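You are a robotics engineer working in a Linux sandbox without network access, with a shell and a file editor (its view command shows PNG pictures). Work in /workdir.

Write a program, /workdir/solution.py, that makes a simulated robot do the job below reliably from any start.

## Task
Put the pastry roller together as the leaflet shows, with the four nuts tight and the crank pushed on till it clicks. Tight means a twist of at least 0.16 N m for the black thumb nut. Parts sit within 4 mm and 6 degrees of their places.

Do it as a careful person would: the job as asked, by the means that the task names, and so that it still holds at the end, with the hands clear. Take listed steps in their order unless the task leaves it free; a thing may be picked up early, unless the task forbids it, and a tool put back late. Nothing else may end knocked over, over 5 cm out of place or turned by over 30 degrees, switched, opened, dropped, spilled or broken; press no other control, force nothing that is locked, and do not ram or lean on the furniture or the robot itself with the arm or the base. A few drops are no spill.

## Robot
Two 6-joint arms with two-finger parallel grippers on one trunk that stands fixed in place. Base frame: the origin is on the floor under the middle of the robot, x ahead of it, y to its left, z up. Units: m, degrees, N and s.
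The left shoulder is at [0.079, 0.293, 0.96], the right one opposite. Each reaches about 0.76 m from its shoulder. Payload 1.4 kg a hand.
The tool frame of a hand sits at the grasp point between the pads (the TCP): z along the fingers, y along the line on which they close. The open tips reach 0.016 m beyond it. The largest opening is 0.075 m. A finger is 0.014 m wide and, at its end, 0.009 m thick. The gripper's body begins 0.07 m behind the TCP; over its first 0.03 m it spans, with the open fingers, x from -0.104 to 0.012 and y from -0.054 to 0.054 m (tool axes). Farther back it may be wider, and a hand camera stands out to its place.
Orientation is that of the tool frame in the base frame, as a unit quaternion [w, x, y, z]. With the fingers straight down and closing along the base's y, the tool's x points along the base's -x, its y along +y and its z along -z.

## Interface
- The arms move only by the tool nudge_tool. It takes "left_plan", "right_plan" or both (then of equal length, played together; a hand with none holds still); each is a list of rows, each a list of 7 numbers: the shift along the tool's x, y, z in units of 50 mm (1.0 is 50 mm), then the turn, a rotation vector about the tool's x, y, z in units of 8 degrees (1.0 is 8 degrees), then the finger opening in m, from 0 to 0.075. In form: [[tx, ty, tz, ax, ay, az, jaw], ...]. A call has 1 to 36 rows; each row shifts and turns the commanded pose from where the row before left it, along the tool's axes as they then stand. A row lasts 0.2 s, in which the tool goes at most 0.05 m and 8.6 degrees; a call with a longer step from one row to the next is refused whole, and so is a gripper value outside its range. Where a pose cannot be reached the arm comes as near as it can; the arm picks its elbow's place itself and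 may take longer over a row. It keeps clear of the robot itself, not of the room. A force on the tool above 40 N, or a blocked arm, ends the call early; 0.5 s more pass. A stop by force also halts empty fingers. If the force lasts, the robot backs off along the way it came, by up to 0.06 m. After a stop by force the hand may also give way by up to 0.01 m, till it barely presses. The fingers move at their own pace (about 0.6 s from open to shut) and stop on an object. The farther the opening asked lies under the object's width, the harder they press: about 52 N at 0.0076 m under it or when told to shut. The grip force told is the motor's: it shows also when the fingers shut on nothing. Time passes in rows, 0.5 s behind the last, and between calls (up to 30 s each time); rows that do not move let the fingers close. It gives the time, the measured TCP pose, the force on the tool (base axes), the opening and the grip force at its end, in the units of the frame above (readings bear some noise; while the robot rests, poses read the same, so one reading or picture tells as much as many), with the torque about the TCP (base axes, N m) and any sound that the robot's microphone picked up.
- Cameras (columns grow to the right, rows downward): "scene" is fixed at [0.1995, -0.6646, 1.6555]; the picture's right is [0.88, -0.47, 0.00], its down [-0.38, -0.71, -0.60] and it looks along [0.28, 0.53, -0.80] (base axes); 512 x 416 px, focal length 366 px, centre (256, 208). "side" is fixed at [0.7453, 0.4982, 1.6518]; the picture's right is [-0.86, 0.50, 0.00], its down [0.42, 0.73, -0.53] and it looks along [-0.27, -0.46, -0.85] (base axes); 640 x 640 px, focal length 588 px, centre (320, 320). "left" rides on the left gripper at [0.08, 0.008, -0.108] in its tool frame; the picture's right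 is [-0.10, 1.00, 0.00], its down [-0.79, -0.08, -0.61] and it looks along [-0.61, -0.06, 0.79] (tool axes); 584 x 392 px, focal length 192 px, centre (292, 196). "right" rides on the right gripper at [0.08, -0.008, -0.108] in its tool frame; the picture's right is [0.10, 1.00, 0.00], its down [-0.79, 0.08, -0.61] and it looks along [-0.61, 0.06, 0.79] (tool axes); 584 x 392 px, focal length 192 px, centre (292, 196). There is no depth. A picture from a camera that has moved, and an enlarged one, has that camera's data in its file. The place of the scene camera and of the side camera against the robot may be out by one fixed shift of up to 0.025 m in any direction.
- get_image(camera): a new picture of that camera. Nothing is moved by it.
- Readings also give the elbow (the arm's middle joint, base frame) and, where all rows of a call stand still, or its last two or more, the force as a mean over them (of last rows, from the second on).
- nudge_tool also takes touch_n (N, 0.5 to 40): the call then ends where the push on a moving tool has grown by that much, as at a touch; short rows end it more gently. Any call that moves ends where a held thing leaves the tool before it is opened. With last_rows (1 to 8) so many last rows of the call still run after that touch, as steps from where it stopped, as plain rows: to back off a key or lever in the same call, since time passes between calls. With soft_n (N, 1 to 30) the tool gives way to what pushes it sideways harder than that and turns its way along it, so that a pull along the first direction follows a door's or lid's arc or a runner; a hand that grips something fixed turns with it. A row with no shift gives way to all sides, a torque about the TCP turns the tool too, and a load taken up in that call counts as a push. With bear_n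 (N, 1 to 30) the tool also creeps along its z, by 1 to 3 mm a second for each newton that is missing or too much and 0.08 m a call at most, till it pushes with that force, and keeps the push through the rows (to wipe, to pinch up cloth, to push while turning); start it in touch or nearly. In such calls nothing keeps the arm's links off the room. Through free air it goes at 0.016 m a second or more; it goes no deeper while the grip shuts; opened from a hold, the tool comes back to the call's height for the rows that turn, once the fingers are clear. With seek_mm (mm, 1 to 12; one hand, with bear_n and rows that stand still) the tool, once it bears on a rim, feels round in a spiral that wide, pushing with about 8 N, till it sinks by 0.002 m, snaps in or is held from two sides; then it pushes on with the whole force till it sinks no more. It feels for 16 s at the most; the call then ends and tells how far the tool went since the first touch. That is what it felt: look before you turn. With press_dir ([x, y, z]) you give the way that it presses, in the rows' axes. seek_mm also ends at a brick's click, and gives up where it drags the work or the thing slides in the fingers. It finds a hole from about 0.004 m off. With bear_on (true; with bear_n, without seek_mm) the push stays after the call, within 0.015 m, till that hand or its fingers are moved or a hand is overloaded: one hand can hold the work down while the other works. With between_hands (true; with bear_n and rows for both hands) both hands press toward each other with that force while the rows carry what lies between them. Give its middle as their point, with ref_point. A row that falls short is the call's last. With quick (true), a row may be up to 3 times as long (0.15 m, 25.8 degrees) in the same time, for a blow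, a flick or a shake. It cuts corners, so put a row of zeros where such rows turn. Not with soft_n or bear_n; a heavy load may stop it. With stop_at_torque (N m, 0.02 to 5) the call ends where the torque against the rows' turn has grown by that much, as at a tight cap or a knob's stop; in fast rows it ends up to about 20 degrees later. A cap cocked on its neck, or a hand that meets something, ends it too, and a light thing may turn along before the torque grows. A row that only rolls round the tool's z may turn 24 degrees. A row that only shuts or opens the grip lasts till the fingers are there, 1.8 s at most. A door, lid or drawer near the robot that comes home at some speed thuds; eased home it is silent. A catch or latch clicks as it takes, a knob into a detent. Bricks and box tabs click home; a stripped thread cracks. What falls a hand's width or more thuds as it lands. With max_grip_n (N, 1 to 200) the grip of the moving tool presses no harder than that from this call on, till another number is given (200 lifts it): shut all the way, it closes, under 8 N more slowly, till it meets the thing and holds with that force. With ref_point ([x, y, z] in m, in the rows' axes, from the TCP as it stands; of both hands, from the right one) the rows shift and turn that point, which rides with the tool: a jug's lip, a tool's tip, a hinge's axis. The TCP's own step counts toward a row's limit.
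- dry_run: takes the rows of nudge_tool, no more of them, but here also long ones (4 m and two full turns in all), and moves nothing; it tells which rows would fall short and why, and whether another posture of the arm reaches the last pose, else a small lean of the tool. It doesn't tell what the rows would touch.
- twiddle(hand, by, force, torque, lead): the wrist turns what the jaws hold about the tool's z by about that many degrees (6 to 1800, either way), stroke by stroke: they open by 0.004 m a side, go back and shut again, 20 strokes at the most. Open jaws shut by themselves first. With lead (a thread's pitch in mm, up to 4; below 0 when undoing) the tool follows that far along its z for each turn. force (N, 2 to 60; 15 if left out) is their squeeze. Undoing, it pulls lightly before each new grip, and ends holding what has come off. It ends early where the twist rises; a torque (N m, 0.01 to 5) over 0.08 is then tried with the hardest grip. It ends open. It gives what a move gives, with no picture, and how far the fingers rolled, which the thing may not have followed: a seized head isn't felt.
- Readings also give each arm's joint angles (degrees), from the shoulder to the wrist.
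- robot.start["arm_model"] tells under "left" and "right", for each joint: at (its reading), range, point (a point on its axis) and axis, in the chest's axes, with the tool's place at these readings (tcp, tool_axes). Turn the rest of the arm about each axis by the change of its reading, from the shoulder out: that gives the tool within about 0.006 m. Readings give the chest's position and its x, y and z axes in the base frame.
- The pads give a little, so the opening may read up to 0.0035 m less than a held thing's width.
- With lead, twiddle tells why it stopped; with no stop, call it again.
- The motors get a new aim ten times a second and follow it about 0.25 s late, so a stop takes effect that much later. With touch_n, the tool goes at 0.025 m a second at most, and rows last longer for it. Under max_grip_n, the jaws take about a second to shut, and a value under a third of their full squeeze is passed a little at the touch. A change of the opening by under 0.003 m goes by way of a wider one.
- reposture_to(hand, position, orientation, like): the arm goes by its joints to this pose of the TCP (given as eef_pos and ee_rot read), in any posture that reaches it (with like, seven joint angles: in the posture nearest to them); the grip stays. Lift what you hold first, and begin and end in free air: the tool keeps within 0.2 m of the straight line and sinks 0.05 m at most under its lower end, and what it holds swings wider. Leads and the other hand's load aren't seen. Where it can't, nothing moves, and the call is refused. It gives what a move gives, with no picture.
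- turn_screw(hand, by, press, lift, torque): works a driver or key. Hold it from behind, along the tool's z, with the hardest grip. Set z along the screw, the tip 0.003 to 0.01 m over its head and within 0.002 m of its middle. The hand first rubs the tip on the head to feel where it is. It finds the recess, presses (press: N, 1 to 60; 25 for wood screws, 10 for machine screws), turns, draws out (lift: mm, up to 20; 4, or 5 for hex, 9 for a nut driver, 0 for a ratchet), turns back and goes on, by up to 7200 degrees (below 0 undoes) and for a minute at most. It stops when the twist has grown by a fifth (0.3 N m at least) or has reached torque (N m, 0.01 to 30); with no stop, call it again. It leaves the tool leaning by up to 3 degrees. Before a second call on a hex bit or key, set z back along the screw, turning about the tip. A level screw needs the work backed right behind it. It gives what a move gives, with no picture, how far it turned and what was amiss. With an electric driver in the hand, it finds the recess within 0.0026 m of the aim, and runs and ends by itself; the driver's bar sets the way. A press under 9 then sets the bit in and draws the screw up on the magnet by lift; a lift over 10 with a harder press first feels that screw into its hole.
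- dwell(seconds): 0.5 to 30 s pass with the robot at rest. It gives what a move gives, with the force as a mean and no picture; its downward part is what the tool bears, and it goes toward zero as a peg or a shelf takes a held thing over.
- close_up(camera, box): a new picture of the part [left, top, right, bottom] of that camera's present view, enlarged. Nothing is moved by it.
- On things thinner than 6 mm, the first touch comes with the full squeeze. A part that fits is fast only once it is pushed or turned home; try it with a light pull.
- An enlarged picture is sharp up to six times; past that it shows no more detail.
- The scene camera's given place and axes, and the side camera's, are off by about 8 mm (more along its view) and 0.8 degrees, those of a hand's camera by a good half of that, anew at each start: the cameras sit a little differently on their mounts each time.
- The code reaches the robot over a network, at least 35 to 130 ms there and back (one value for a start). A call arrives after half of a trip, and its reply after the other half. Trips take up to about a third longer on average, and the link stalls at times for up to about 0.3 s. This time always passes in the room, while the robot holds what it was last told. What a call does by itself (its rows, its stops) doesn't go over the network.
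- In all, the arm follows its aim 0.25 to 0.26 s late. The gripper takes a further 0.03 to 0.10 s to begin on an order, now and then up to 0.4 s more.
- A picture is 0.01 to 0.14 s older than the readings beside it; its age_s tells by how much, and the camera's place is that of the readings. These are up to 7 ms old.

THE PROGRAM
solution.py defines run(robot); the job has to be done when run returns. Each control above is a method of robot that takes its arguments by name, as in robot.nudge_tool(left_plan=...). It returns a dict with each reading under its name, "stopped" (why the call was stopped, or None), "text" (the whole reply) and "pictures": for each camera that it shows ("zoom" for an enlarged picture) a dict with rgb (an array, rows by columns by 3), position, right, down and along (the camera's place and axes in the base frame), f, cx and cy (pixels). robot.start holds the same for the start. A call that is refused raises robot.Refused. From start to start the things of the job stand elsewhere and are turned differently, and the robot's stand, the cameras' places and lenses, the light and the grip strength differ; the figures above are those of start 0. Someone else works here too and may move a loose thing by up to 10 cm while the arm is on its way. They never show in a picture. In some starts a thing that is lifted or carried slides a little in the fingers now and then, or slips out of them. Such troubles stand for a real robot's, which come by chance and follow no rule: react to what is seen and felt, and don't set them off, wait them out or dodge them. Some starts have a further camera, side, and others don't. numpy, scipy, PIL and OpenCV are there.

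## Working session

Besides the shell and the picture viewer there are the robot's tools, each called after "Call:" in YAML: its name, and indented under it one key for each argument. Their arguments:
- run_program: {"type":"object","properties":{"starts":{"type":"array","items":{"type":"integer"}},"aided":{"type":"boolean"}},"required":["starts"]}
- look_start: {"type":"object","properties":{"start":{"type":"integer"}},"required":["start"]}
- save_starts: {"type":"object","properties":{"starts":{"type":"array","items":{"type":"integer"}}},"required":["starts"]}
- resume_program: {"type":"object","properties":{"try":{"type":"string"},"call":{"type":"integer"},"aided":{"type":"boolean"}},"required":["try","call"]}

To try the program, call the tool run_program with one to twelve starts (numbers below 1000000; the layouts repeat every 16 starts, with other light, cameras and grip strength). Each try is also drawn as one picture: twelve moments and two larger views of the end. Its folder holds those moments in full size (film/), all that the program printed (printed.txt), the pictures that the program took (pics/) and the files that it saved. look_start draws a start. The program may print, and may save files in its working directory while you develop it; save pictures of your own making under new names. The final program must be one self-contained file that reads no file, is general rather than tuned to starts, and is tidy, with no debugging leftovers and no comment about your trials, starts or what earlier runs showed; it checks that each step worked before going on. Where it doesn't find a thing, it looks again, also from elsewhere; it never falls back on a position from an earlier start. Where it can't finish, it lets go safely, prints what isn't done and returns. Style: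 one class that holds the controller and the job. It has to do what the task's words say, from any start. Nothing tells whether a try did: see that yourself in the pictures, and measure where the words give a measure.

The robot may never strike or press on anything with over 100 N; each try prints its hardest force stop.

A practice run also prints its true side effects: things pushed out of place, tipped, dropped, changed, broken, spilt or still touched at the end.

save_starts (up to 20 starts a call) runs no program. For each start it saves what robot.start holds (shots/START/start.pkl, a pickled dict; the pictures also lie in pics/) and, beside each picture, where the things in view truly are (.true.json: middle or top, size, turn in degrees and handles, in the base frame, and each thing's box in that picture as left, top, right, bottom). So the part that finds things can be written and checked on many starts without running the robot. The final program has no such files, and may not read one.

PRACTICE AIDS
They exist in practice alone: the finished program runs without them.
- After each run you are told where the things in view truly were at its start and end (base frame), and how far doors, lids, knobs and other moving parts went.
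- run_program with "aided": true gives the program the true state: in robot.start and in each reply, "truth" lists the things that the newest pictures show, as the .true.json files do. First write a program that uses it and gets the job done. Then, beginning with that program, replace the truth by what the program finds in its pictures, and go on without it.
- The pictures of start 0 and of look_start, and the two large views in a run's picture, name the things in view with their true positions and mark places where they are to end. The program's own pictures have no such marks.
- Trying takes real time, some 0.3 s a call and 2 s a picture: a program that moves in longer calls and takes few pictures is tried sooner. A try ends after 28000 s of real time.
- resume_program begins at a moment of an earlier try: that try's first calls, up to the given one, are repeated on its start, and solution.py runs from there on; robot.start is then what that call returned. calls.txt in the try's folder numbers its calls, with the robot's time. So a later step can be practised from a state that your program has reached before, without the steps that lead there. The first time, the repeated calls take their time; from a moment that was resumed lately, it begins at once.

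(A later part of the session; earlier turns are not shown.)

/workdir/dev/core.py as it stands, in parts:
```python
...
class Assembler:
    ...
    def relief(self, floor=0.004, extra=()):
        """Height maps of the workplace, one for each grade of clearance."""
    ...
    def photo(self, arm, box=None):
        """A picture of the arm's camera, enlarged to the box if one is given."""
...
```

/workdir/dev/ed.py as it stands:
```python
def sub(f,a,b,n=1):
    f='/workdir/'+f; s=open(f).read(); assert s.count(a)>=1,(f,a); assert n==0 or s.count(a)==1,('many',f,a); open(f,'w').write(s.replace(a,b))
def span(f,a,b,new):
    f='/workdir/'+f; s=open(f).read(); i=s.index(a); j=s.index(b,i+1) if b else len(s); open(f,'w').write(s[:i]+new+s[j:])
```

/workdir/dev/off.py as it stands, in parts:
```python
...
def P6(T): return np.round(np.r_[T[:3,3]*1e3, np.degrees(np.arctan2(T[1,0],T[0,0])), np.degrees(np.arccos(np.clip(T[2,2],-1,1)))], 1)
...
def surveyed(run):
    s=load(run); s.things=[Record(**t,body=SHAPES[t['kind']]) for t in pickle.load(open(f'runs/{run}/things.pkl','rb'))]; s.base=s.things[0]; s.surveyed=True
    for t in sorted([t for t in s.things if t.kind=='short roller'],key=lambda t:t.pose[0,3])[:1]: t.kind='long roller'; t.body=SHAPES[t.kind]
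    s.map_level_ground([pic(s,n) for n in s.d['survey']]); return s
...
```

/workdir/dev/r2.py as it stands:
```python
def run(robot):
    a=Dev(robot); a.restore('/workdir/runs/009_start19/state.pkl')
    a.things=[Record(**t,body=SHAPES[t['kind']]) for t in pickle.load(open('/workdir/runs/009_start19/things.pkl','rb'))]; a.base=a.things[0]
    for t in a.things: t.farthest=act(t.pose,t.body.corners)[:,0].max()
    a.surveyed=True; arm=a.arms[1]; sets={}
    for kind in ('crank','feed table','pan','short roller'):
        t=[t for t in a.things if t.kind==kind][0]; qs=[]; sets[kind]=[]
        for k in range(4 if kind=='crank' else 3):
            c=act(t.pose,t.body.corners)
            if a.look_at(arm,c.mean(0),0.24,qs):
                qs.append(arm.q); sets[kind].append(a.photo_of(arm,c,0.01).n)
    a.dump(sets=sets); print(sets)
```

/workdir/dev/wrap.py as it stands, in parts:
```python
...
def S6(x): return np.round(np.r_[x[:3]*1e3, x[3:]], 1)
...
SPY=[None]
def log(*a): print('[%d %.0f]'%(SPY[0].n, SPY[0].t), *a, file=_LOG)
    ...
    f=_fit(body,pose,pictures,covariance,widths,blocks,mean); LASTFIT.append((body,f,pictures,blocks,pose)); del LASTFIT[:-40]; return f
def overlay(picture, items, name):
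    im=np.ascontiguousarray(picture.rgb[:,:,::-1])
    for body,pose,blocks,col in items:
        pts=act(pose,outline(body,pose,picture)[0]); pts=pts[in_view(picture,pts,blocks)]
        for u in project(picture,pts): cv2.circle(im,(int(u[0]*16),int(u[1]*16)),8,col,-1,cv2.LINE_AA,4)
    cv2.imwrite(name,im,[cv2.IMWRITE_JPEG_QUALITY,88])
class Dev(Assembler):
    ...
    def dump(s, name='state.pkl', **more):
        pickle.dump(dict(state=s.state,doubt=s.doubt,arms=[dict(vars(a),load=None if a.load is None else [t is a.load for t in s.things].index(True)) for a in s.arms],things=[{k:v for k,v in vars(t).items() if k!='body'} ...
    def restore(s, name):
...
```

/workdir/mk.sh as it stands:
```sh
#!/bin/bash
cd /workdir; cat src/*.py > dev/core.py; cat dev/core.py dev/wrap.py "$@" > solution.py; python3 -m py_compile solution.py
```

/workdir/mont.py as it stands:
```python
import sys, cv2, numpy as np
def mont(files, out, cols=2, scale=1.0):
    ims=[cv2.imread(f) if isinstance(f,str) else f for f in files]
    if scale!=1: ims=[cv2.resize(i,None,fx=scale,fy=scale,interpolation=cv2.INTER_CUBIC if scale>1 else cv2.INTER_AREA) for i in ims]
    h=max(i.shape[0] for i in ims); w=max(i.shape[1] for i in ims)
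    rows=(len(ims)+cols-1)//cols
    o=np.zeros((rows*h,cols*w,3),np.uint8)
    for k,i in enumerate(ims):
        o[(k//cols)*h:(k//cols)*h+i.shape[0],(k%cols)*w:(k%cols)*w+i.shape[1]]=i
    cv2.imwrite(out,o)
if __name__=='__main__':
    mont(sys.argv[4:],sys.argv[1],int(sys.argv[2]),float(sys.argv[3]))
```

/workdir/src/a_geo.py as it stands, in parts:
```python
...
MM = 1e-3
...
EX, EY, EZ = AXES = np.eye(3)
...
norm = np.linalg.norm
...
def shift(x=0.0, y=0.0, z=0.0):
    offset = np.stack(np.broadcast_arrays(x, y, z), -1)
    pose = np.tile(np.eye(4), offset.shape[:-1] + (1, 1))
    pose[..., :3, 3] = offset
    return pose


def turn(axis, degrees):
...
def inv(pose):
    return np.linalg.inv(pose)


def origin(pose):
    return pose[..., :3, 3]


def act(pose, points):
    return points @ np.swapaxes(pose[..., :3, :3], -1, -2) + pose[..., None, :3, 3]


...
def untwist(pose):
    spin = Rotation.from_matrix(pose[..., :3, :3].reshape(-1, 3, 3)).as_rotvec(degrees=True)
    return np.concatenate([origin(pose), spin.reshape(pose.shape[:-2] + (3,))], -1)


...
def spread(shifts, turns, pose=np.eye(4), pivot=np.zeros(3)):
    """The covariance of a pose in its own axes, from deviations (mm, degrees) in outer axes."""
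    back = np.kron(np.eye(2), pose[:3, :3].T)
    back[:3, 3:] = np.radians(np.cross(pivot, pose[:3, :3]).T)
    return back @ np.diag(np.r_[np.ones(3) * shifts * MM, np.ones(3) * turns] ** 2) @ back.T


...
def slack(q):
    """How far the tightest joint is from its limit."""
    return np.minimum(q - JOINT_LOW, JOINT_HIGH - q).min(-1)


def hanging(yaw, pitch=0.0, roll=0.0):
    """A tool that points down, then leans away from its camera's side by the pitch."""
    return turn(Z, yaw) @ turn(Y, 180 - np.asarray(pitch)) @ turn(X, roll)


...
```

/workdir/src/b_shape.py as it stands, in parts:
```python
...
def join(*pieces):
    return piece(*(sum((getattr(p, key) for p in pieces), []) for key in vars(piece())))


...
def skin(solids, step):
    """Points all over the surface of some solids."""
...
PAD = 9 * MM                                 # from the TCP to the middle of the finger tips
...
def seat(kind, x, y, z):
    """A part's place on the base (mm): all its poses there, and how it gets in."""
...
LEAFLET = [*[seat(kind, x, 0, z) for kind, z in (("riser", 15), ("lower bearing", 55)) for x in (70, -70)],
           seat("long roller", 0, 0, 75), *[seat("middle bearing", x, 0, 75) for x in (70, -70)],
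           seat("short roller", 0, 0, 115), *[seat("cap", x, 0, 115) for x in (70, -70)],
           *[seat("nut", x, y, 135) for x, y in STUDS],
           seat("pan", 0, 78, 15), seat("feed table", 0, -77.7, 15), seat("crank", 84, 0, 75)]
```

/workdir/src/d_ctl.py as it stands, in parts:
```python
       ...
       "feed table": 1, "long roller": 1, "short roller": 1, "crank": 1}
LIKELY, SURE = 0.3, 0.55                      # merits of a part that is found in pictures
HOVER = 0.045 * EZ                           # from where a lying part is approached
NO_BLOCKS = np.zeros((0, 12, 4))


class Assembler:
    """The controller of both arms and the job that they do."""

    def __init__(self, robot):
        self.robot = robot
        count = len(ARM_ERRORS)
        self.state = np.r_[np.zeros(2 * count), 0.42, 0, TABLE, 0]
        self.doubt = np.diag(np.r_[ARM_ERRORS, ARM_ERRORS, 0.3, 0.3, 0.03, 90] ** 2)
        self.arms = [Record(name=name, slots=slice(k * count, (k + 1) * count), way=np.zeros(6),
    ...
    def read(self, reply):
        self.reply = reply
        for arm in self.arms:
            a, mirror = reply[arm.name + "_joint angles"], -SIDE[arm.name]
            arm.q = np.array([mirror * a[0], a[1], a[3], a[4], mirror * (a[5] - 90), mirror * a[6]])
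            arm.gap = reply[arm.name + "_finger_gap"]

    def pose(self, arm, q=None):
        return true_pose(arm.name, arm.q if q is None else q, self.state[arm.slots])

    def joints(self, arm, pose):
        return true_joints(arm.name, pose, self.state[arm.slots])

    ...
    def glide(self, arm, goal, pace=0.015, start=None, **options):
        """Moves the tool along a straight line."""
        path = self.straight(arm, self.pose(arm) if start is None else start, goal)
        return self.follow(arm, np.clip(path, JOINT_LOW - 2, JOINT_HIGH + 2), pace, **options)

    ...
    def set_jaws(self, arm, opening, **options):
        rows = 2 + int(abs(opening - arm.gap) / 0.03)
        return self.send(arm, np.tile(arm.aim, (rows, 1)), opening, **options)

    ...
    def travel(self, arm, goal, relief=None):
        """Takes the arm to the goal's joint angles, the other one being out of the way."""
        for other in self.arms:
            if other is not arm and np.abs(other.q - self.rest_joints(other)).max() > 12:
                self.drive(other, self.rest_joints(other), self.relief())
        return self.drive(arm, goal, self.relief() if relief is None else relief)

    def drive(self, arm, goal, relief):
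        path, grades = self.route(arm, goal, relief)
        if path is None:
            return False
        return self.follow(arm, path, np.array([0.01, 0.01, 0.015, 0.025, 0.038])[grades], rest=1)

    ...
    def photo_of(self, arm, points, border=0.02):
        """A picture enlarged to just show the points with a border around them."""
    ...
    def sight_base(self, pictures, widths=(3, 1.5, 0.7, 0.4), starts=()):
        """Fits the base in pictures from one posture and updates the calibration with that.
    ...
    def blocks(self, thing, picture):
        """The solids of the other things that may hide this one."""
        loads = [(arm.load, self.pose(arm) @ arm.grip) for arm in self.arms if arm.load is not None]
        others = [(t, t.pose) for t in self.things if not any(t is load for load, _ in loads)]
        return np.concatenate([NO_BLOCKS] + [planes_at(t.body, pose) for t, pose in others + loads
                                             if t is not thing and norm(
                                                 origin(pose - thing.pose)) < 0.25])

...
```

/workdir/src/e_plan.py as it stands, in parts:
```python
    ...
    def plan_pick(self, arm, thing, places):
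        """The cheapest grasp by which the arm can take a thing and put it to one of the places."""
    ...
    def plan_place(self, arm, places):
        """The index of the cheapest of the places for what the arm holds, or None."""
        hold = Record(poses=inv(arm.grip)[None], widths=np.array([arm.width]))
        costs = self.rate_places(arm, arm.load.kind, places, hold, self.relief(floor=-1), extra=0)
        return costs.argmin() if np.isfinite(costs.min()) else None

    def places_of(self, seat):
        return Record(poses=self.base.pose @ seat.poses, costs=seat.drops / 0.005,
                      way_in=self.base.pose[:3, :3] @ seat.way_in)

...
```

View /workdir/v/a.png

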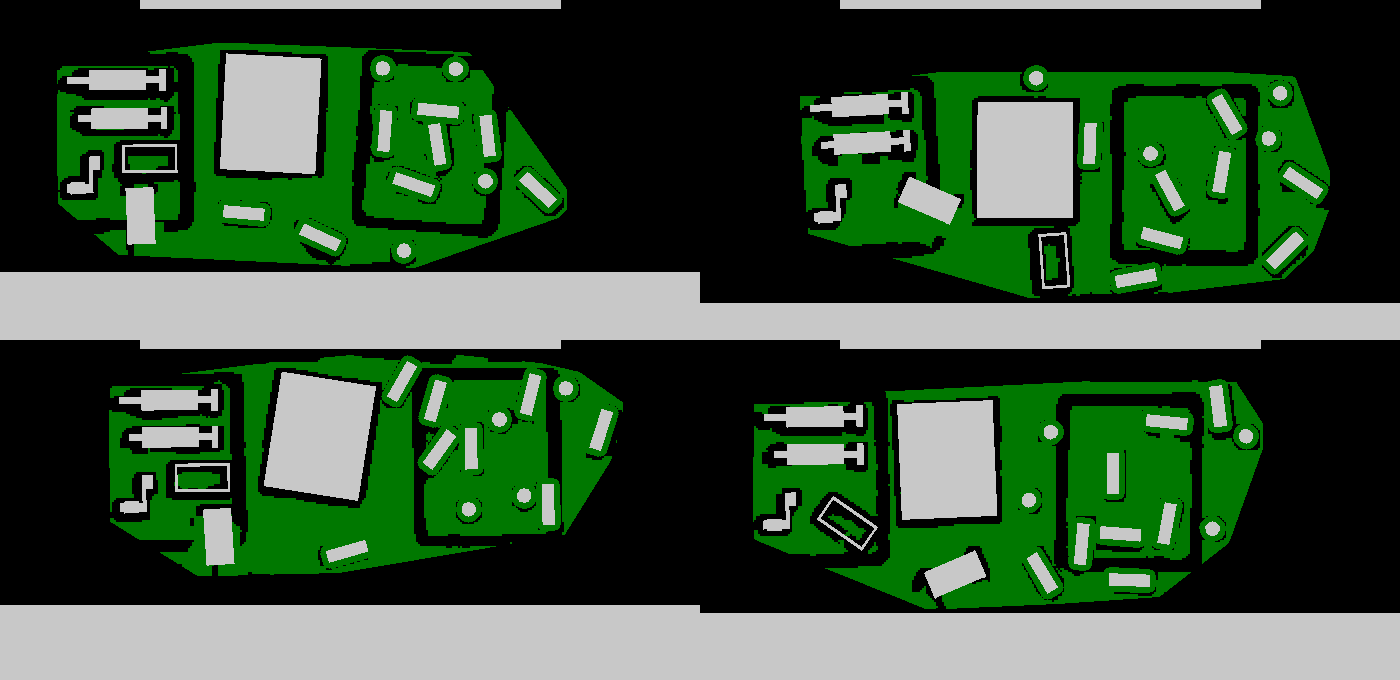

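```bash
cd /workdir && cat >> src/e_plan.py <<'EOF'

    def plan_fetch(self, things, places):
        """The best grasp of any of the things, for their places or else for a stand on the way."""
        cheapest = lambda plans: min(plans, key=lambda plan: plan.cost)
        plans = [self.plan_pick(arm, thing, places) for thing in things for arm in self.arms]
        if cheapest(plans).cost > DETOUR:
            for thing in things:
                stands = self.stands(thing, places)
                for arm in self.arms:
                    plans.append(self.plan_pick(arm, thing, stands))
                    plans[-1].cost += DETOUR / 2
        return cheapest(plans)
EOF
cat > /tmp/e.py <<'EOF'
import sys; sys.path.insert(0,'/workdir/dev')
from ed import *
sub('src/d_ctl.py','NO_BLOCKS = ','DETOUR = 16                                  # the cost above which a regrasp is considered\nNO_BLOCKS = ')
EOF
python3 /tmp/e.py; ./mk.sh dev/r2.py; cat > dev/p1.py <<'EOF'
from off import *
def simulate(s,name,verbose=True):
    out=[]; t00=time.time()
    for st in LEAFLET:
        places=s.places_of(st); t0=time.time(); txt=st.kind[:4]+':'
        things=[t for t in s.things if t.kind==st.kind and not t.placed]
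        for k in range(4):
            p=s.plan_fetch(things,places)
            if not np.isfinite(p.cost): txt+=' NOPLAN'+str([list(map(int,P6(t.pose)[[0,1,3]])) for t in things]); things[0].placed=True; things[0].pose=places.poses[0]; break
            a=p.arm; a.load,a.grip,a.width=p.thing,p.grip,p.width; things=[p.thing]
            T=p.thing.pose@p.offset
            txt+=' %s%.0f/s%.0f/t%.0f'%(a.name[0].upper(),p.cost,p.skew,np.degrees(np.arccos(-T[2,2])))
            i=s.plan_place(a,places)
            if i is not None:
                p.thing.pose=places.poses[i].copy(); p.thing.pose[2,3]-=st.drops[i]; p.thing.placed=True; a.load=None; txt+=' d%.0f/t%.0f'%(st.drops[i]*1e3,np.degrees(np.arccos(-(places.poses[i]@inv(a.grip))[2,2]))); break
            S=s.stands(p.thing,places); i=s.plan_place(a,S); a.load=None
            if i is None: txt+=' NOSTAND'; break
            p.thing.pose=S.poses[i]
        out.append(txt)
    print(name,'%.0fs'%(time.time()-t00),'base',P6(s.base.pose)[[0,1,3]],' | '.join(out),flush=True)
if __name__=='__main__':
  for run in sys.argv[1:]: simulate(surveyed(run),run[4:])
EOF
export OMP_NUM_THREADS=1; (timeout 500 python3 dev/p1.py 009_start{19,17} & timeout 500 python3 dev/p1.py 009_start{28,30}; wait)
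```

```text
start19 17s base [ 346.6 -159.6  -93.1] rise: R8/s0/t8 d0/t8 | rise: L10/s0/t15 d0/t15 | lowe: R13/s0/t23 d8/t23 | lowe: L6/s0/t23 d12/t23 | long: R5/s0/t8 d0/t17 | midd: R6/s0/t38 d0/t38 | midd: L4/s0/t23 d0/t23 | shor: R3/s0/t7 d0/t11 | cap: R7/s0/t8 d16/t8 | cap: L11/s0/t36 d16/t38 | nut: R2/s0/t0 d0/t0 | nut: R9/s0/t15 d0/t15 | nut: L8/s0/t15 d0/t15 | nut: NOPLAN[[620, 106, -1]] | pan: R3/s0/t2 d0/t0 | feed: R3/s0/t21 d0/t23 | cran: NOPLAN[[445, -501, -89]]
start28 34s base [311.7 -61.4  81. ] rise: L6/s0/t14 d12/t15 | rise: L18/s0/t15 R7/s0/t15 d0/t15 | lowe: L3/s0/t8 d4/t8 | lowe: R16/s30/t15 d0/t15 | long: R1/s0/t15 d0/t15 | midd: L2/s0/t1 d0/t0 | midd: R5/s0/t15 d0/t15 | shor: R0/s0/t0 d0/t0 | cap: L5/s0/t2 d16/t0 | cap: L9/s0/t22 d16/t23 | nut: L2/s0/t0 d0/t0 | nut: L2/s0/t0 d0/t0 | nut: L3/s0/t15 d0/t15 | nut: L8/s0/t15 d0/t15 | pan: R3/s0/t3 d0/t0 | feed: R3/s0/t21 d0/t23 | cran: R2/s0/t8 d0/t8
start17 21s base [439.3 -50.8 -90.3] rise: L11/s0/t46 d8/t45 | rise: L7/s0/t16 d12/t15 | lowe: L11/s0/t38 d0/t38 | lowe: L9/s8/t17 d0/t15 | long: R5/s0/t17 d0/t21 | midd: L9/s0/t46 d0/t45 | midd: L8/s8/t25 d0/t23 | shor: R2/s0/t7 d0/t8 | cap: L16/s0/t38 d16/t38 | cap: L26/s45/t38 d12/t38 | nut: R2/s0/t7 d0/t8 | nut: L11/s0/t0 R2/s0/t8 d0/t8 | nut: L8/s0/t14 d0/t15 | nut: L2/s0/t15 d0/t15 | pan: R37/s15/t39 R7/s0/t7 d0/t7 | feed: R3/s0/t20 d0/t23 | cran: R6/s0/t9 d0/t8
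start30 20s base [ 358.9 -206.6  -87.6] rise: R11/s0/t31 d28/t30 | rise: R14/s15/t38 d0/t38 | lowe: R6/s0/t16 d0/t15 | lowe: L8/s0/t39 d0/t38 | long: R4/s0/t16 d0/t15 | midd: R11/s0/t45 d0/t45 | midd: L10/s0/t30 d0/t30 | shor: R0/s0/t1 d0/t0 | cap: R9/s0/t31 d16/t30 | cap: L17/s15/t30 d16/t30 | nut: R2/s0/t0 d0/t0 | nut: R2/s0/t1 d0/t0 | nut: L10/s0/t0 R2/s0/t8 d0/t8 | nut: L8/s0/t15 d0/t15 | pan: R3/s0/t3 d0/t0 | feed: NOPLAN[[589, -191, 113]] | cran: R3/s0/t7 d0/t8
```

```bash
cd /workdir && cat > src/f_act.py <<'EOF'

    # ---------------------------------------------------------------------- picking and placing

    def sight(self, thing, picture, leeway=5.0):
        """Measures a standing thing anew; tells whether the picture shows it there."""
        doubt = spread(np.array([leeway, leeway, 3]), np.array([1.5, 1.5, 3]), thing.pose,
                       thing.body.skin.mean(0))
        found = locate(thing.body, thing.pose, picture, doubt, self.blocks(thing, picture))
        if found.merit > FOUND and found.share > 0.25:
            thing.pose = found.pose
        return thing.pose is found.pose

    def inspect(self, arm, picture=None, leeway=1.0):
        """Measures how the load sits in the hand; tells whether it is there."""
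        load = arm.load
        load.pose = self.pose(arm) @ arm.grip
        picture = picture or self.photo_of(arm, act(load.pose, load.body.corners), 0.012)
        doubt = spread(np.array([4, 0.8, 4]) * leeway, np.array([1.5, 6, 1.5]) * leeway, arm.grip,
                       act(inv(arm.grip), [PAD * EZ])[0])
        found = locate(load.body, picture.tool @ arm.grip, picture, doubt, NO_BLOCKS)
        if found.merit > FOUND:
            arm.grip, load.pose = inv(picture.tool) @ found.pose, found.pose
        return found.merit > FOUND

    def pick(self, plan):
        arm, thing, planned = plan.arm, plan.thing, plan.thing.pose
        self.set_jaws(arm, plan.gap)
        if not self.travel(arm, self.joints(arm, shift(*HOVER) @ planned @ plan.offset)):
            raise Setback(f"no way to the {thing.kind}")
        picture = self.photo_of(arm, act(planned, thing.body.corners), 0.04)
        if not self.sight(thing, picture):
            raise Setback(f"the {thing.kind} is gone")
        goal = thing.pose @ plan.offset
        self.glide(arm, shift(*HOVER * 0.6) @ goal)
        self.glide(arm, goal, 0.012)
        self.settle(arm, goal, 1.2 * MM, 2)
        self.set_jaws(arm, 0)
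        arm.load, arm.grip, arm.width = thing, plan.grip, plan.width
        self.glide(arm, shift(*HOVER) @ goal)
        if not self.inspect(arm):
            raise Setback(f"the {thing.kind} is not in the hand")

    def release(self, arm, way_out):
        self.set_jaws(arm, min(0.075, arm.gap + 10 * MM))
        arm.load.pose, arm.load = self.pose(arm) @ arm.grip, None
        self.glide(arm, shift(*way_out) @ self.pose(arm))

    def set_down(self, arm, pose):
        thing, goal = arm.load, pose @ inv(arm.grip)
        if not self.travel(arm, self.joints(arm, shift(*HOVER) @ goal)):
            raise Setback("no way to a free place")
        self.glide(arm, goal, 0.012, free=False)
        self.release(arm, HOVER)
        thing.pose = pose
        self.sight(thing, self.photo_of(arm, act(pose, thing.body.corners), 0.03))

    def sight_both(self, arm):
        """Measures the load and the base in one picture; gives the base's pose for this posture."""
        corners = np.r_[act(self.base.pose, self.base.body.corners),
                        act(self.pose(arm) @ arm.grip, arm.load.body.corners)]
        picture = self.photo_of(arm, corners, 0.005)
        if not self.inspect(arm, picture, 0.5):
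            raise Setback(f"the {arm.load.kind} is not in the hand")
        return self.sight_base([picture])

    def align(self, arm, local, within):
        """Brings the load to a pose in the base's frame; gives the base's pose for this posture."""
        for _ in range(6):
            base = self.sight_both(arm)
            base = self.base.pose if base is None else base
            miss = act(self.pose(arm) @ arm.grip, arm.load.body.corners) - act(
                base @ local, arm.load.body.corners)
            if norm(miss * [1, 1, 0.4], axis=1).max() < within:
                break
            self.settle(arm, base @ local @ inv(arm.grip), 0.5 * within)
        return base

    def insert(self, arm, seat, index):
        thing, local = arm.load, seat.poses[index]
        way_in = seat.way_in - seat.drops[index] * EZ
        above = shift(*way_in) @ local
        if not self.travel(arm, self.joints(arm, self.base.pose @ shift(z=0.008) @ above @ inv(arm.grip))):
            raise Setback("no way to the base")
        base = self.align(arm, above, 1.2 * MM)
        entered = base @ shift(z=-0.02) @ above @ inv(arm.grip)
        self.glide(arm, entered, 0.006, free=False)
        log('entered', S6(untwist(inv(entered) @ self.pose(arm))), self.reply[arm.name + '_contact_force'])
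        b = self.sight_both(arm)
        log('  seen', S6(untwist(inv(above) @ inv(b) @ self.pose(arm) @ arm.grip)))
        goal = base @ local @ inv(arm.grip)
        self.glide(arm, goal, 0.012, start=entered, free=False)
        log('down', S6(untwist(inv(goal) @ self.pose(arm))), self.reply[arm.name + '_contact_force'])
        self.release(arm, way_in)
        thing.pose, thing.placed = self.base.pose @ shift(z=-seat.drops[index]) @ local, True
        picture = self.photo_of(arm, act(self.base.pose, self.base.body.corners), 0.005)
        b = self.sight_base([picture])
        self.sight(thing, picture)
        log('seated', S6(untwist(inv(seat.pose) @ inv(b) @ thing.pose)))

    def install(self, seat):
        things = [t for t in self.things if t.kind == seat.kind and not t.placed]
        for _ in range(4):
            plan = self.plan_fetch(things, self.places_of(seat))
            log('plan', seat.kind, plan.arm.name, 'cost %.1f skew %d gap %.0f' % (plan.cost, plan.skew, plan.gap * 1e3), P6(plan.thing.pose @ plan.offset))
            self.pick(plan)
            arm, things = plan.arm, [plan.thing]
            index = self.plan_place(arm, self.places_of(seat))
            if index is not None:
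                return self.insert(arm, seat, index)
            stands = self.stands(plan.thing, self.places_of(seat))
            self.set_down(arm, stands.poses[self.plan_place(arm, stands)])
EOF
cat > /tmp/e.py <<'EOF'
import sys; sys.path.insert(0,'/workdir/dev')
from ed import *
sub('src/d_ctl.py','LIKELY, SURE = 0.3, 0.55   ','LIKELY, FOUND, SURE = 0.3, 0.36, 0.55')
sub('src/d_ctl.py','class Assembler:','''class Setback(Exception):
    """A step did not work out."""


class Assembler:''')
sub('dev/wrap.py','''    def drive(s''','''    def sight(s, thing, picture, *a, **k):
        b=thing.pose; r=super().sight(thing,picture,*a,**k); f=LASTLOC[0]
        log('sight',thing.kind,'pic',picture.n,'merit %.2f score %.2f share %.2f'%(f.merit,f.score,f.share),'moved',S6(untwist(inv(b)@f.pose)),'' if r else 'FAILED')
        overlay(picture,[(thing.body,f.pose,s.blocks(thing,picture),(255,0,255))],'o%04d_sight.jpg'%picture.n); return r
    def inspect(s, arm, *a, **k):
        g=arm.grip; r=super().inspect(arm,*a,**k); f=LASTLOC[0]; picture=f.picture
        log('inspect',arm.load.kind,'pic',picture.n,'merit %.2f score %.2f share %.2f gap %.1f'%(f.merit,f.score,f.share,arm.gap*1e3),'moved',S6(untwist(inv(picture.tool)@f.pose@inv(g))),'' if r else 'FAILED')
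        overlay(picture,[(arm.load.body,f.pose,None,(255,0,255))],'o%04d_hand.jpg'%picture.n); return r
    def settle(s, arm, goal, *a, **k):
        n=SPY[0].n; e=S6(untwist(inv(goal)@s.pose(arm))); super().settle(arm,goal,*a,**k); log('  settle',SPY[0].n-n,e,'->',S6(untwist(inv(goal)@s.pose(arm))))
    def drive(s''')
sub('dev/wrap.py','def overlay(','''_locate=locate; LASTLOC=[None]
def locate(body,pose,picture,*a,**k):
    f=_locate(body,pose,picture,*a,**k); f.picture=picture; LASTLOC[0]=f; return f
def overlay(''')
EOF
python3 /tmp/e.py; cat > dev/r3.py <<'EOF'
def run(robot):
    a=Dev(robot); a.restore('/workdir/runs/009_start28/s1.pkl')
    try:
        for k,st in enumerate(LEAFLET[:4]):
            a.install(st); a.dump('s%d.pkl'%(k+2)); log('DUMP',k+2)
    except Exception: print(traceback.format_exc()[-900:]); a.dump()
EOF
./mk.sh dev/r3.py; cat > dev/mks.py <<'EOF'
from off import *
for run in sys.argv[1:]:
    s=surveyed(run); d=s.d; d.update(things=[{k:v for k,v in vars(t).items() if k!='body'} for t in s.things],surveyed=True,level=s.level,far=s.far); pickle.dump(d,open(f'runs/{run}/s1.pkl','wb'))
    print(run,open(f'runs/{run}/calls.txt').read().split('\n')[-2])
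EOF
python3 dev/mks.py $(ls runs | grep ^009)
```

```text
009_start17 58 84.5 s close_up
009_start18 57 81.0 s close_up
009_start19 58 79.3 s close_up
009_start20 57 84.9 s close_up
009_start21 58 84.8 s close_up
009_start22 57 78.0 s close_up
009_start23 58 78.3 s close_up
009_start25 58 79.8 s close_up
009_start28 58 84.3 s close_up
009_start29 58 82.3 s close_up
009_start30 58 77.2 s close_up
009_start31 58 81.7 s close_up
```

Call:
resume_program:
  try: "009_start28"
  call: 58

```text
start 28: the program ran to its end; ended at 142 s after 38 calls; force stops 0; side effects: pr riser1 is still touched; picture: runs/012_start28/film.png
truly, at the start (base frame, m): pastry roller base middle [0.314, -0.067, 0.812], turned 80.0 degrees; riser block middle [0.341, 0.169, 0.764], turned 53.0 degrees; riser block middle [0.235, 0.353, 0.764], turned -105.0 degrees; lower bearing middle [0.34, 0.235, 0.754], turned -90.0 degrees; lower bearing middle [0.206, 0.097, 0.75], turned -121.0 degrees; middle bearing middle [0.246, 0.163, 0.764], turned 73.0 degrees; middle bearing middle [0.308, 0.493, 0.76], turned -109.0 degrees; bearing cap middle [0.454, 0.384, 0.754], turned -89.0 degrees; bearing cap middle [0.541, -0.02, 0.75], turned 15.0 degrees; long drive roller middle [0.236, -0.367, 0.767], turned 180.0 degrees; short top roller middle [0.311, -0.358, 0.767], turned 180.0 degrees; feed table middle [0.508, -0.275, 0.789], turned 3.0 degrees; flour pan middle [0.39, -0.305, 0.757], turned -90.0 degrees; black thumb nut middle [0.435, 0.337, 0.753], turned -102.0 degrees; black thumb nut middle [0.282, 0.292, 0.753], turned -168.0 degrees; black thumb nut middle [0.224, 0.423, 0.749], turned 77.0 degrees
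truly, at the end (base frame, m): pastry roller base middle [0.314, -0.067, 0.812], turned 80.0 degrees; riser block middle [0.325, 0.001, 0.776], turned 80.0 degrees; riser block middle [0.239, 0.352, 0.807], turned -105.0 degrees; lower bearing middle [0.34, 0.235, 0.754], turned -90.0 degrees; lower bearing middle [0.206, 0.097, 0.75], turned -121.0 degrees; middle bearing middle [0.246, 0.163, 0.764], turned 73.0 degrees; middle bearing middle [0.308, 0.493, 0.76], turned -109.0 degrees; bearing cap middle [0.454, 0.384, 0.754], turned -89.0 degrees; bearing cap middle [0.541, -0.02, 0.75], turned 15.0 degrees; long drive roller middle [0.236, -0.367, 0.767], turned 180.0 degrees; short top roller middle [0.311, -0.358, 0.767], turned 180.0 degrees; feed table middle [0.508, -0.275, 0.789], turned 3.0 degrees; flour pan middle [0.39, -0.305, 0.757], turned -90.0 degrees; black thumb nut middle [0.435, 0.337, 0.753], turned -102.0 degrees; black thumb nut middle [0.282, 0.292, 0.753], turned -168.0 degrees; black thumb nut middle [0.224, 0.423, 0.749], turned 77.0 degrees
 set_down
    if not self.travel(arm, self.joints(arm, shift(*HOVER) @ goal)):
           ~~~~~~~~~~~^^^^^^^^^^^^^^^^^^^^^^^^^^^^^^^^^^^^^^^^^^^^^
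  File "solution.py", line 927, in travel
    return self.drive(arm, goal, self.relief() if relief is None else relief)
           ~~~~~~~~~~^^^^^^^^^^^^^^^^^^^^^^^^^^^^^^^^^^^^^^^^^^^^^^^^^^^^^^^^
  File "solution.py", line 1455, in drive
    ok=super().drive(arm,goal,relief)
  File "solution.py", line 930, in drive
    path, grades = self.route(arm, goal, relief)
                   ~~~~~~~~~~^^^^^^^^^^^^^^^^^^^
  File "solution.py", line 898, in route
    ends, best = to_polar(np.array([arm.q, goal])), (-np.inf, None, None)
                          ~~~~~~~~^^^^^^^^^^^^^^^
ValueError: setting an array element with a sequence. The requested array has an inhomogeneous shape after 1 dimensions. The detected shape was (2,) + inhomogeneous part.
```

```bash
cd /workdir && cut -c1-170 runs/012_start28/log.txt
```

```text
[0 84] plan riser left cost 6.4 skew 0 gap 42 [313.8 195.1 781.9 144.2 166.5]
[4 95] sight riser pic 4 merit 0.73 score 0.73 share 1.00 moved [-2.9 -0.2  3.8 -1.   0.  -0.6] 
[8 100]   settle 2 [-1.2 -0.3 -0.7  0.   0.  -0.3] -> [ 0.4 -0.3 -0.2 -0.1  0.1 -0.2]
[11 103] inspect riser pic 11 merit 0.79 score 0.79 share 0.78 gap 21.3 moved [-0.1  0.2 -0.4  0.2 -0.5 -0.3] 
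[13 106] inspect riser pic 13 merit 0.64 score 0.66 share 0.78 gap 21.3 moved [ 0.   0.  -0.2  0.1  0.3 -0.1] 
[13 106] base left pic 13 score 0.61 share 0.75 innov [ 1.5 -0.3  0.5 -0.2 -0.2  0. ] -> [311.63 -61.3  739.11  81.03] 
[17 110]   settle 4 [-1.1 -0.  -9.   0.2  0.5 -0. ] -> [-0.6 -0.1  0.  -0.  -0.2 -0.4]
[18 110] inspect riser pic 18 merit 0.67 score 0.69 share 0.78 gap 21.3 moved [-0.4 -0.1  0.5 -0.2 -0.  -0.1] 
[18 110] base left pic 18 score 0.62 share 0.71 innov [ 1.   0.3  0.7 -0.1 -0.1 -0.1] -> [311.52 -61.23 739.9   81.01] 
[22 114]   settle 4 [-1.4 -0.5  0.9 -0.3 -0.2 -0.6] -> [ 0.5 -1.1  0.5  0.2 -0.2 -0.4]
[23 114] inspect riser pic 23 merit 0.65 score 0.67 share 0.78 gap 21.3 moved [ 0.1  0.  -0.1 -0.  -0.   0. ] 
[23 114] base left pic 23 score 0.61 share 0.72 innov [-0.2 -0.1  0.6 -0.1  0.  -0. ] -> [311.49 -61.28 739.93  80.99] 
[24 116] entered [-1.9  1.2 -1.5  0.1 -0.1  0.3] [0.2, -0.7, -1.2]
[25 116] inspect riser pic 25 merit 0.65 score 0.67 share 0.78 gap 21.3 moved [ 0.2  0.1 -0.3  0.2 -0.   0.1] 
[25 116] base left pic 25 score 0.60 share 0.72 innov [ 1.7 -0.5 -0.6  0.  -0.   0.2] -> [311.57 -60.95 740.66  81.02] 
[25 116]   seen [ -0.8  -0.7 -16.7  -0.2   0.2  -0.6]
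[26 120] down [ -6.6  -0.2 -20.6  -0.    0.    0.2] [-2.1, 2.0, 12.5]
[29 124] base left pic 29 score 0.57 share 0.81 innov [ 1.4 -1.2  0.4 -0.  -0.1  0.1] -> [311.73 -60.86 740.82  81.05] 
[29 124] sight riser pic 29 merit 0.59 score 0.59 share 0.86 moved [ 0.2 -1.6  0.8 -0.4  0.4 -0.2] 
[29 124] seated [-1.  -0.7  0.2 -0.4  0.4 -0.3]
[29 124] DUMP 2
[29 124] plan riser left cost 18.0 skew 0 gap 42 [230.4 359.6 761.4 166.  165.2]
[32 136] sight riser pic 32 merit 0.73 score 0.73 share 1.00 moved [-1.9  2.5  2.9 -0.5 -0.5  0.1] 
[35 139]   settle 1 [ 0.6 -0.9 -0.6  0.2  0.3  0.3] -> [ 0.4 -0.3  0.3  0.1  0.1 -0.3]
[38 142] inspect riser pic 38 merit 0.83 score 0.83 share 0.76 gap 21.9 moved [-1.7  0.1 -1.6  0.2  0.   0.2] 
```

```bash
cd /workdir && cat > dev/q1.py <<'EOF'
from off import *
s=load('012_start28','s2.pkl'); a=s.arms[0]; st=LEAFLET[0]
print(S6(untwist(a.grip)))
for y in (0,180):
    T=shift(z=.012)@st.pose@turn(Z,y)@inv(a.grip)@shift(-.0066,0,-.0206)
    print(y,P6(s.base.pose@T),act(inv(T),np.array([[.07,.028,.145],[.07,-.028,.145]]))*1e3)
ims=[cv2.imread(f) for f in sorted(glob.glob('runs/012_start28/o*.jpg'))]
mont([ims[i] for i in (0,1,4,5,6,8)],'v/a.png',3,1)
EOF
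python3 dev/q1.py; ls runs/012_start28/film
```

```text
[ -18.4    0.2   49.4 -119.8 -118.9   15.2]
0 [293.7  12.5 832.6 170.6 165.3] [[-14.69   0.58 -51.19]
 [-68.86   0.95 -36.98]]
180 [351.5   4.  832.6  -9.4 165.3] [[-68.86   0.95 -36.98]
 [-14.69   0.58 -51.19]]
00_0s.png
01_13s.png
02_30s.png
03_42s.png
04_54s.png
05_66s.png
06_72s.png
07_88s.png
08_101s.png
09_113s.png
10_131s.png
11_142s.png
```

View /workdir/v/a.png

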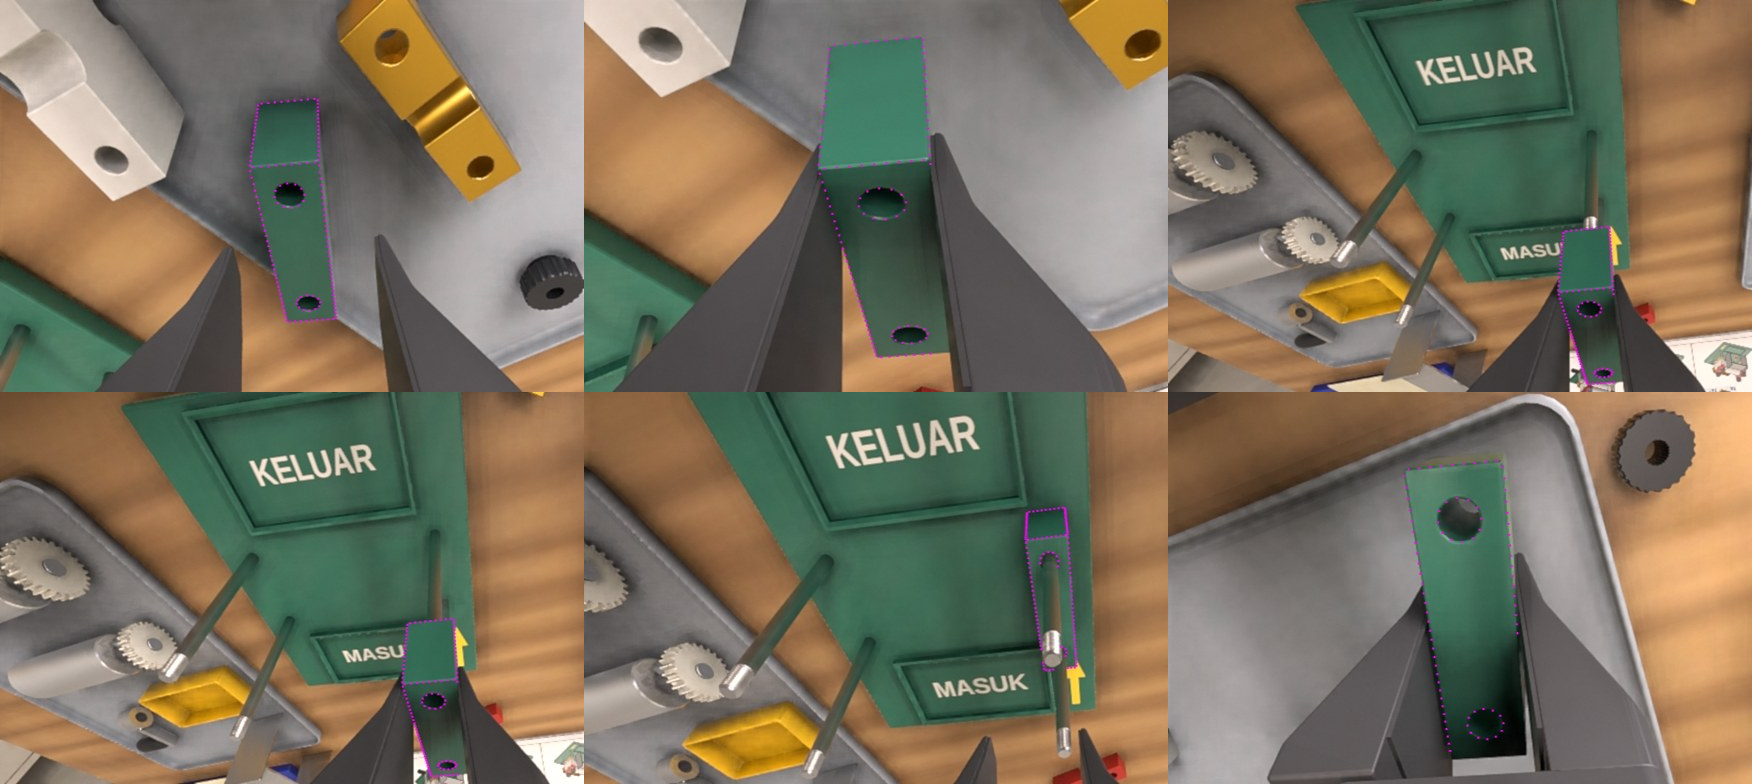

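```bash
cd /workdir && sed -n '83,86p' runs/012_start28/calls.txt; cat > dev/r4.py <<'EOF'
def run(robot):
    a=Dev(robot); a.restore('/workdir/runs/012_start28/s2.pkl'); a.read(robot.start)
    for arm in a.arms: arm.aim=arm.q
    R=a.arms[1]
    a.photo(a.arms[0])
    # right hand looks from the side
    tgt=np.array([0.325,0.0,0.88])
    best=None
    for yaw in range(-180,180,10):
      for pitch in range(-80,81,10):
        for roll in range(-60,61,15):
          T=shift(*tgt)@hanging(yaw,pitch,roll); cam=R.mount; sight=cam[:3,2]
          T=T@shift(*(-origin(cam)-0.27*sight)); q=a.joints(R,T); d=(T@cam)[:3,2]
          if slack(q)>3 and T[2,3]>0.86 and T[1,3]<-0.2:
              c=d@[0.15,0.98,0.0]
              if best is None or c>best[0]: best=(c,q)
    print(best)
    if a.drive(R,best[1],a.relief()): a.photo(R,(146,98,438,294))
EOF
./mk.sh dev/r4.py
```

```text
83 116.6 s close_up
84 119.8 s nudge_tool
85 120.8 s nudge_tool
86 123.7 s nudge_tool
```

Call:
resume_program:
  try: "012_start28"
  call: 84

```text
start 28: the program crashed; ended at 120 s after 1 calls; force stops 0; side effects: pr base is still touched; pr riser0 is still touched; picture: runs/013_start28/film.png
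truly, at the start (base frame, m): pastry roller base middle [0.314, -0.067, 0.812], turned 80.0 degrees; riser block middle [0.341, 0.169, 0.764], turned 53.0 degrees; riser block middle [0.235, 0.353, 0.764], turned -105.0 degrees; lower bearing middle [0.34, 0.235, 0.754], turned -90.0 degrees; lower bearing middle [0.206, 0.097, 0.75], turned -121.0 degrees; middle bearing middle [0.246, 0.163, 0.764], turned 73.0 degrees; middle bearing middle [0.308, 0.493, 0.76], turned -109.0 degrees; bearing cap middle [0.454, 0.384, 0.754], turned -89.0 degrees; bearing cap middle [0.541, -0.02, 0.75], turned 15.0 degrees; long drive roller middle [0.236, -0.367, 0.767], turned 180.0 degrees; short top roller middle [0.311, -0.358, 0.767], turned 180.0 degrees; feed table middle [0.508, -0.275, 0.789], turned 3.0 degrees; flour pan middle [0.39, -0.305, 0.757], turned -90.0 degrees; black thumb nut middle [0.435, 0.337, 0.753], turned -102.0 degrees; black thumb nut middle [0.282, 0.292, 0.753], turned -168.0 degrees; black thumb nut middle [0.224, 0.423, 0.749], turned 77.0 degrees
truly, at the end (base frame, m): pastry roller base middle [0.314, -0.067, 0.812], turned 80.0 degrees; riser block middle [0.326, 0.001, 0.799], turned 80.0 degrees; riser block middle [0.235, 0.353, 0.764], turned -105.0 degrees; lower bearing middle [0.34, 0.235, 0.754], turned -90.0 degrees; lower bearing middle [0.206, 0.097, 0.75], turned -121.0 degrees; middle bearing middle [0.246, 0.163, 0.764], turned 73.0 degrees; middle bearing middle [0.308, 0.493, 0.76], turned -109.0 degrees; bearing cap middle [0.454, 0.384, 0.754], turned -89.0 degrees; bearing cap middle [0.541, -0.02, 0.75], turned 15.0 degrees; long drive roller middle [0.236, -0.367, 0.767], turned 180.0 degrees; short top roller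 middle [0.311, -0.358, 0.767], turned 180.0 degrees; feed table middle [0.508, -0.275, 0.789], turned 3.0 degrees; flour pan middle [0.39, -0.305, 0.757], turned -90.0 degrees; black thumb nut middle [0.435, 0.337, 0.753], turned -102.0 degrees; black thumb nut middle [0.282, 0.292, 0.753], turned -168.0 degrees; black thumb nut middle [0.224, 0.423, 0.749], turned 77.0 degrees
None
Traceback (most recent call last):
  File "solution.py", line 1485, in run
    if a.drive(R,best[1],a.relief()): a.photo(R,(146,98,438,294))
                 ~~~~^^^
TypeError: 'NoneType' object is not subscriptable
```

```bash
cd /workdir && python3 -c "
import glob,cv2
from mont import mont
fs=sorted(glob.glob('runs/013_start28/pics/*.png')); print(fs); mont([cv2.imread(f) for f in fs[-2:]],'v/a.png',2,1.5)"
```

```text
['runs/013_start28/pics/105_left.png']
```

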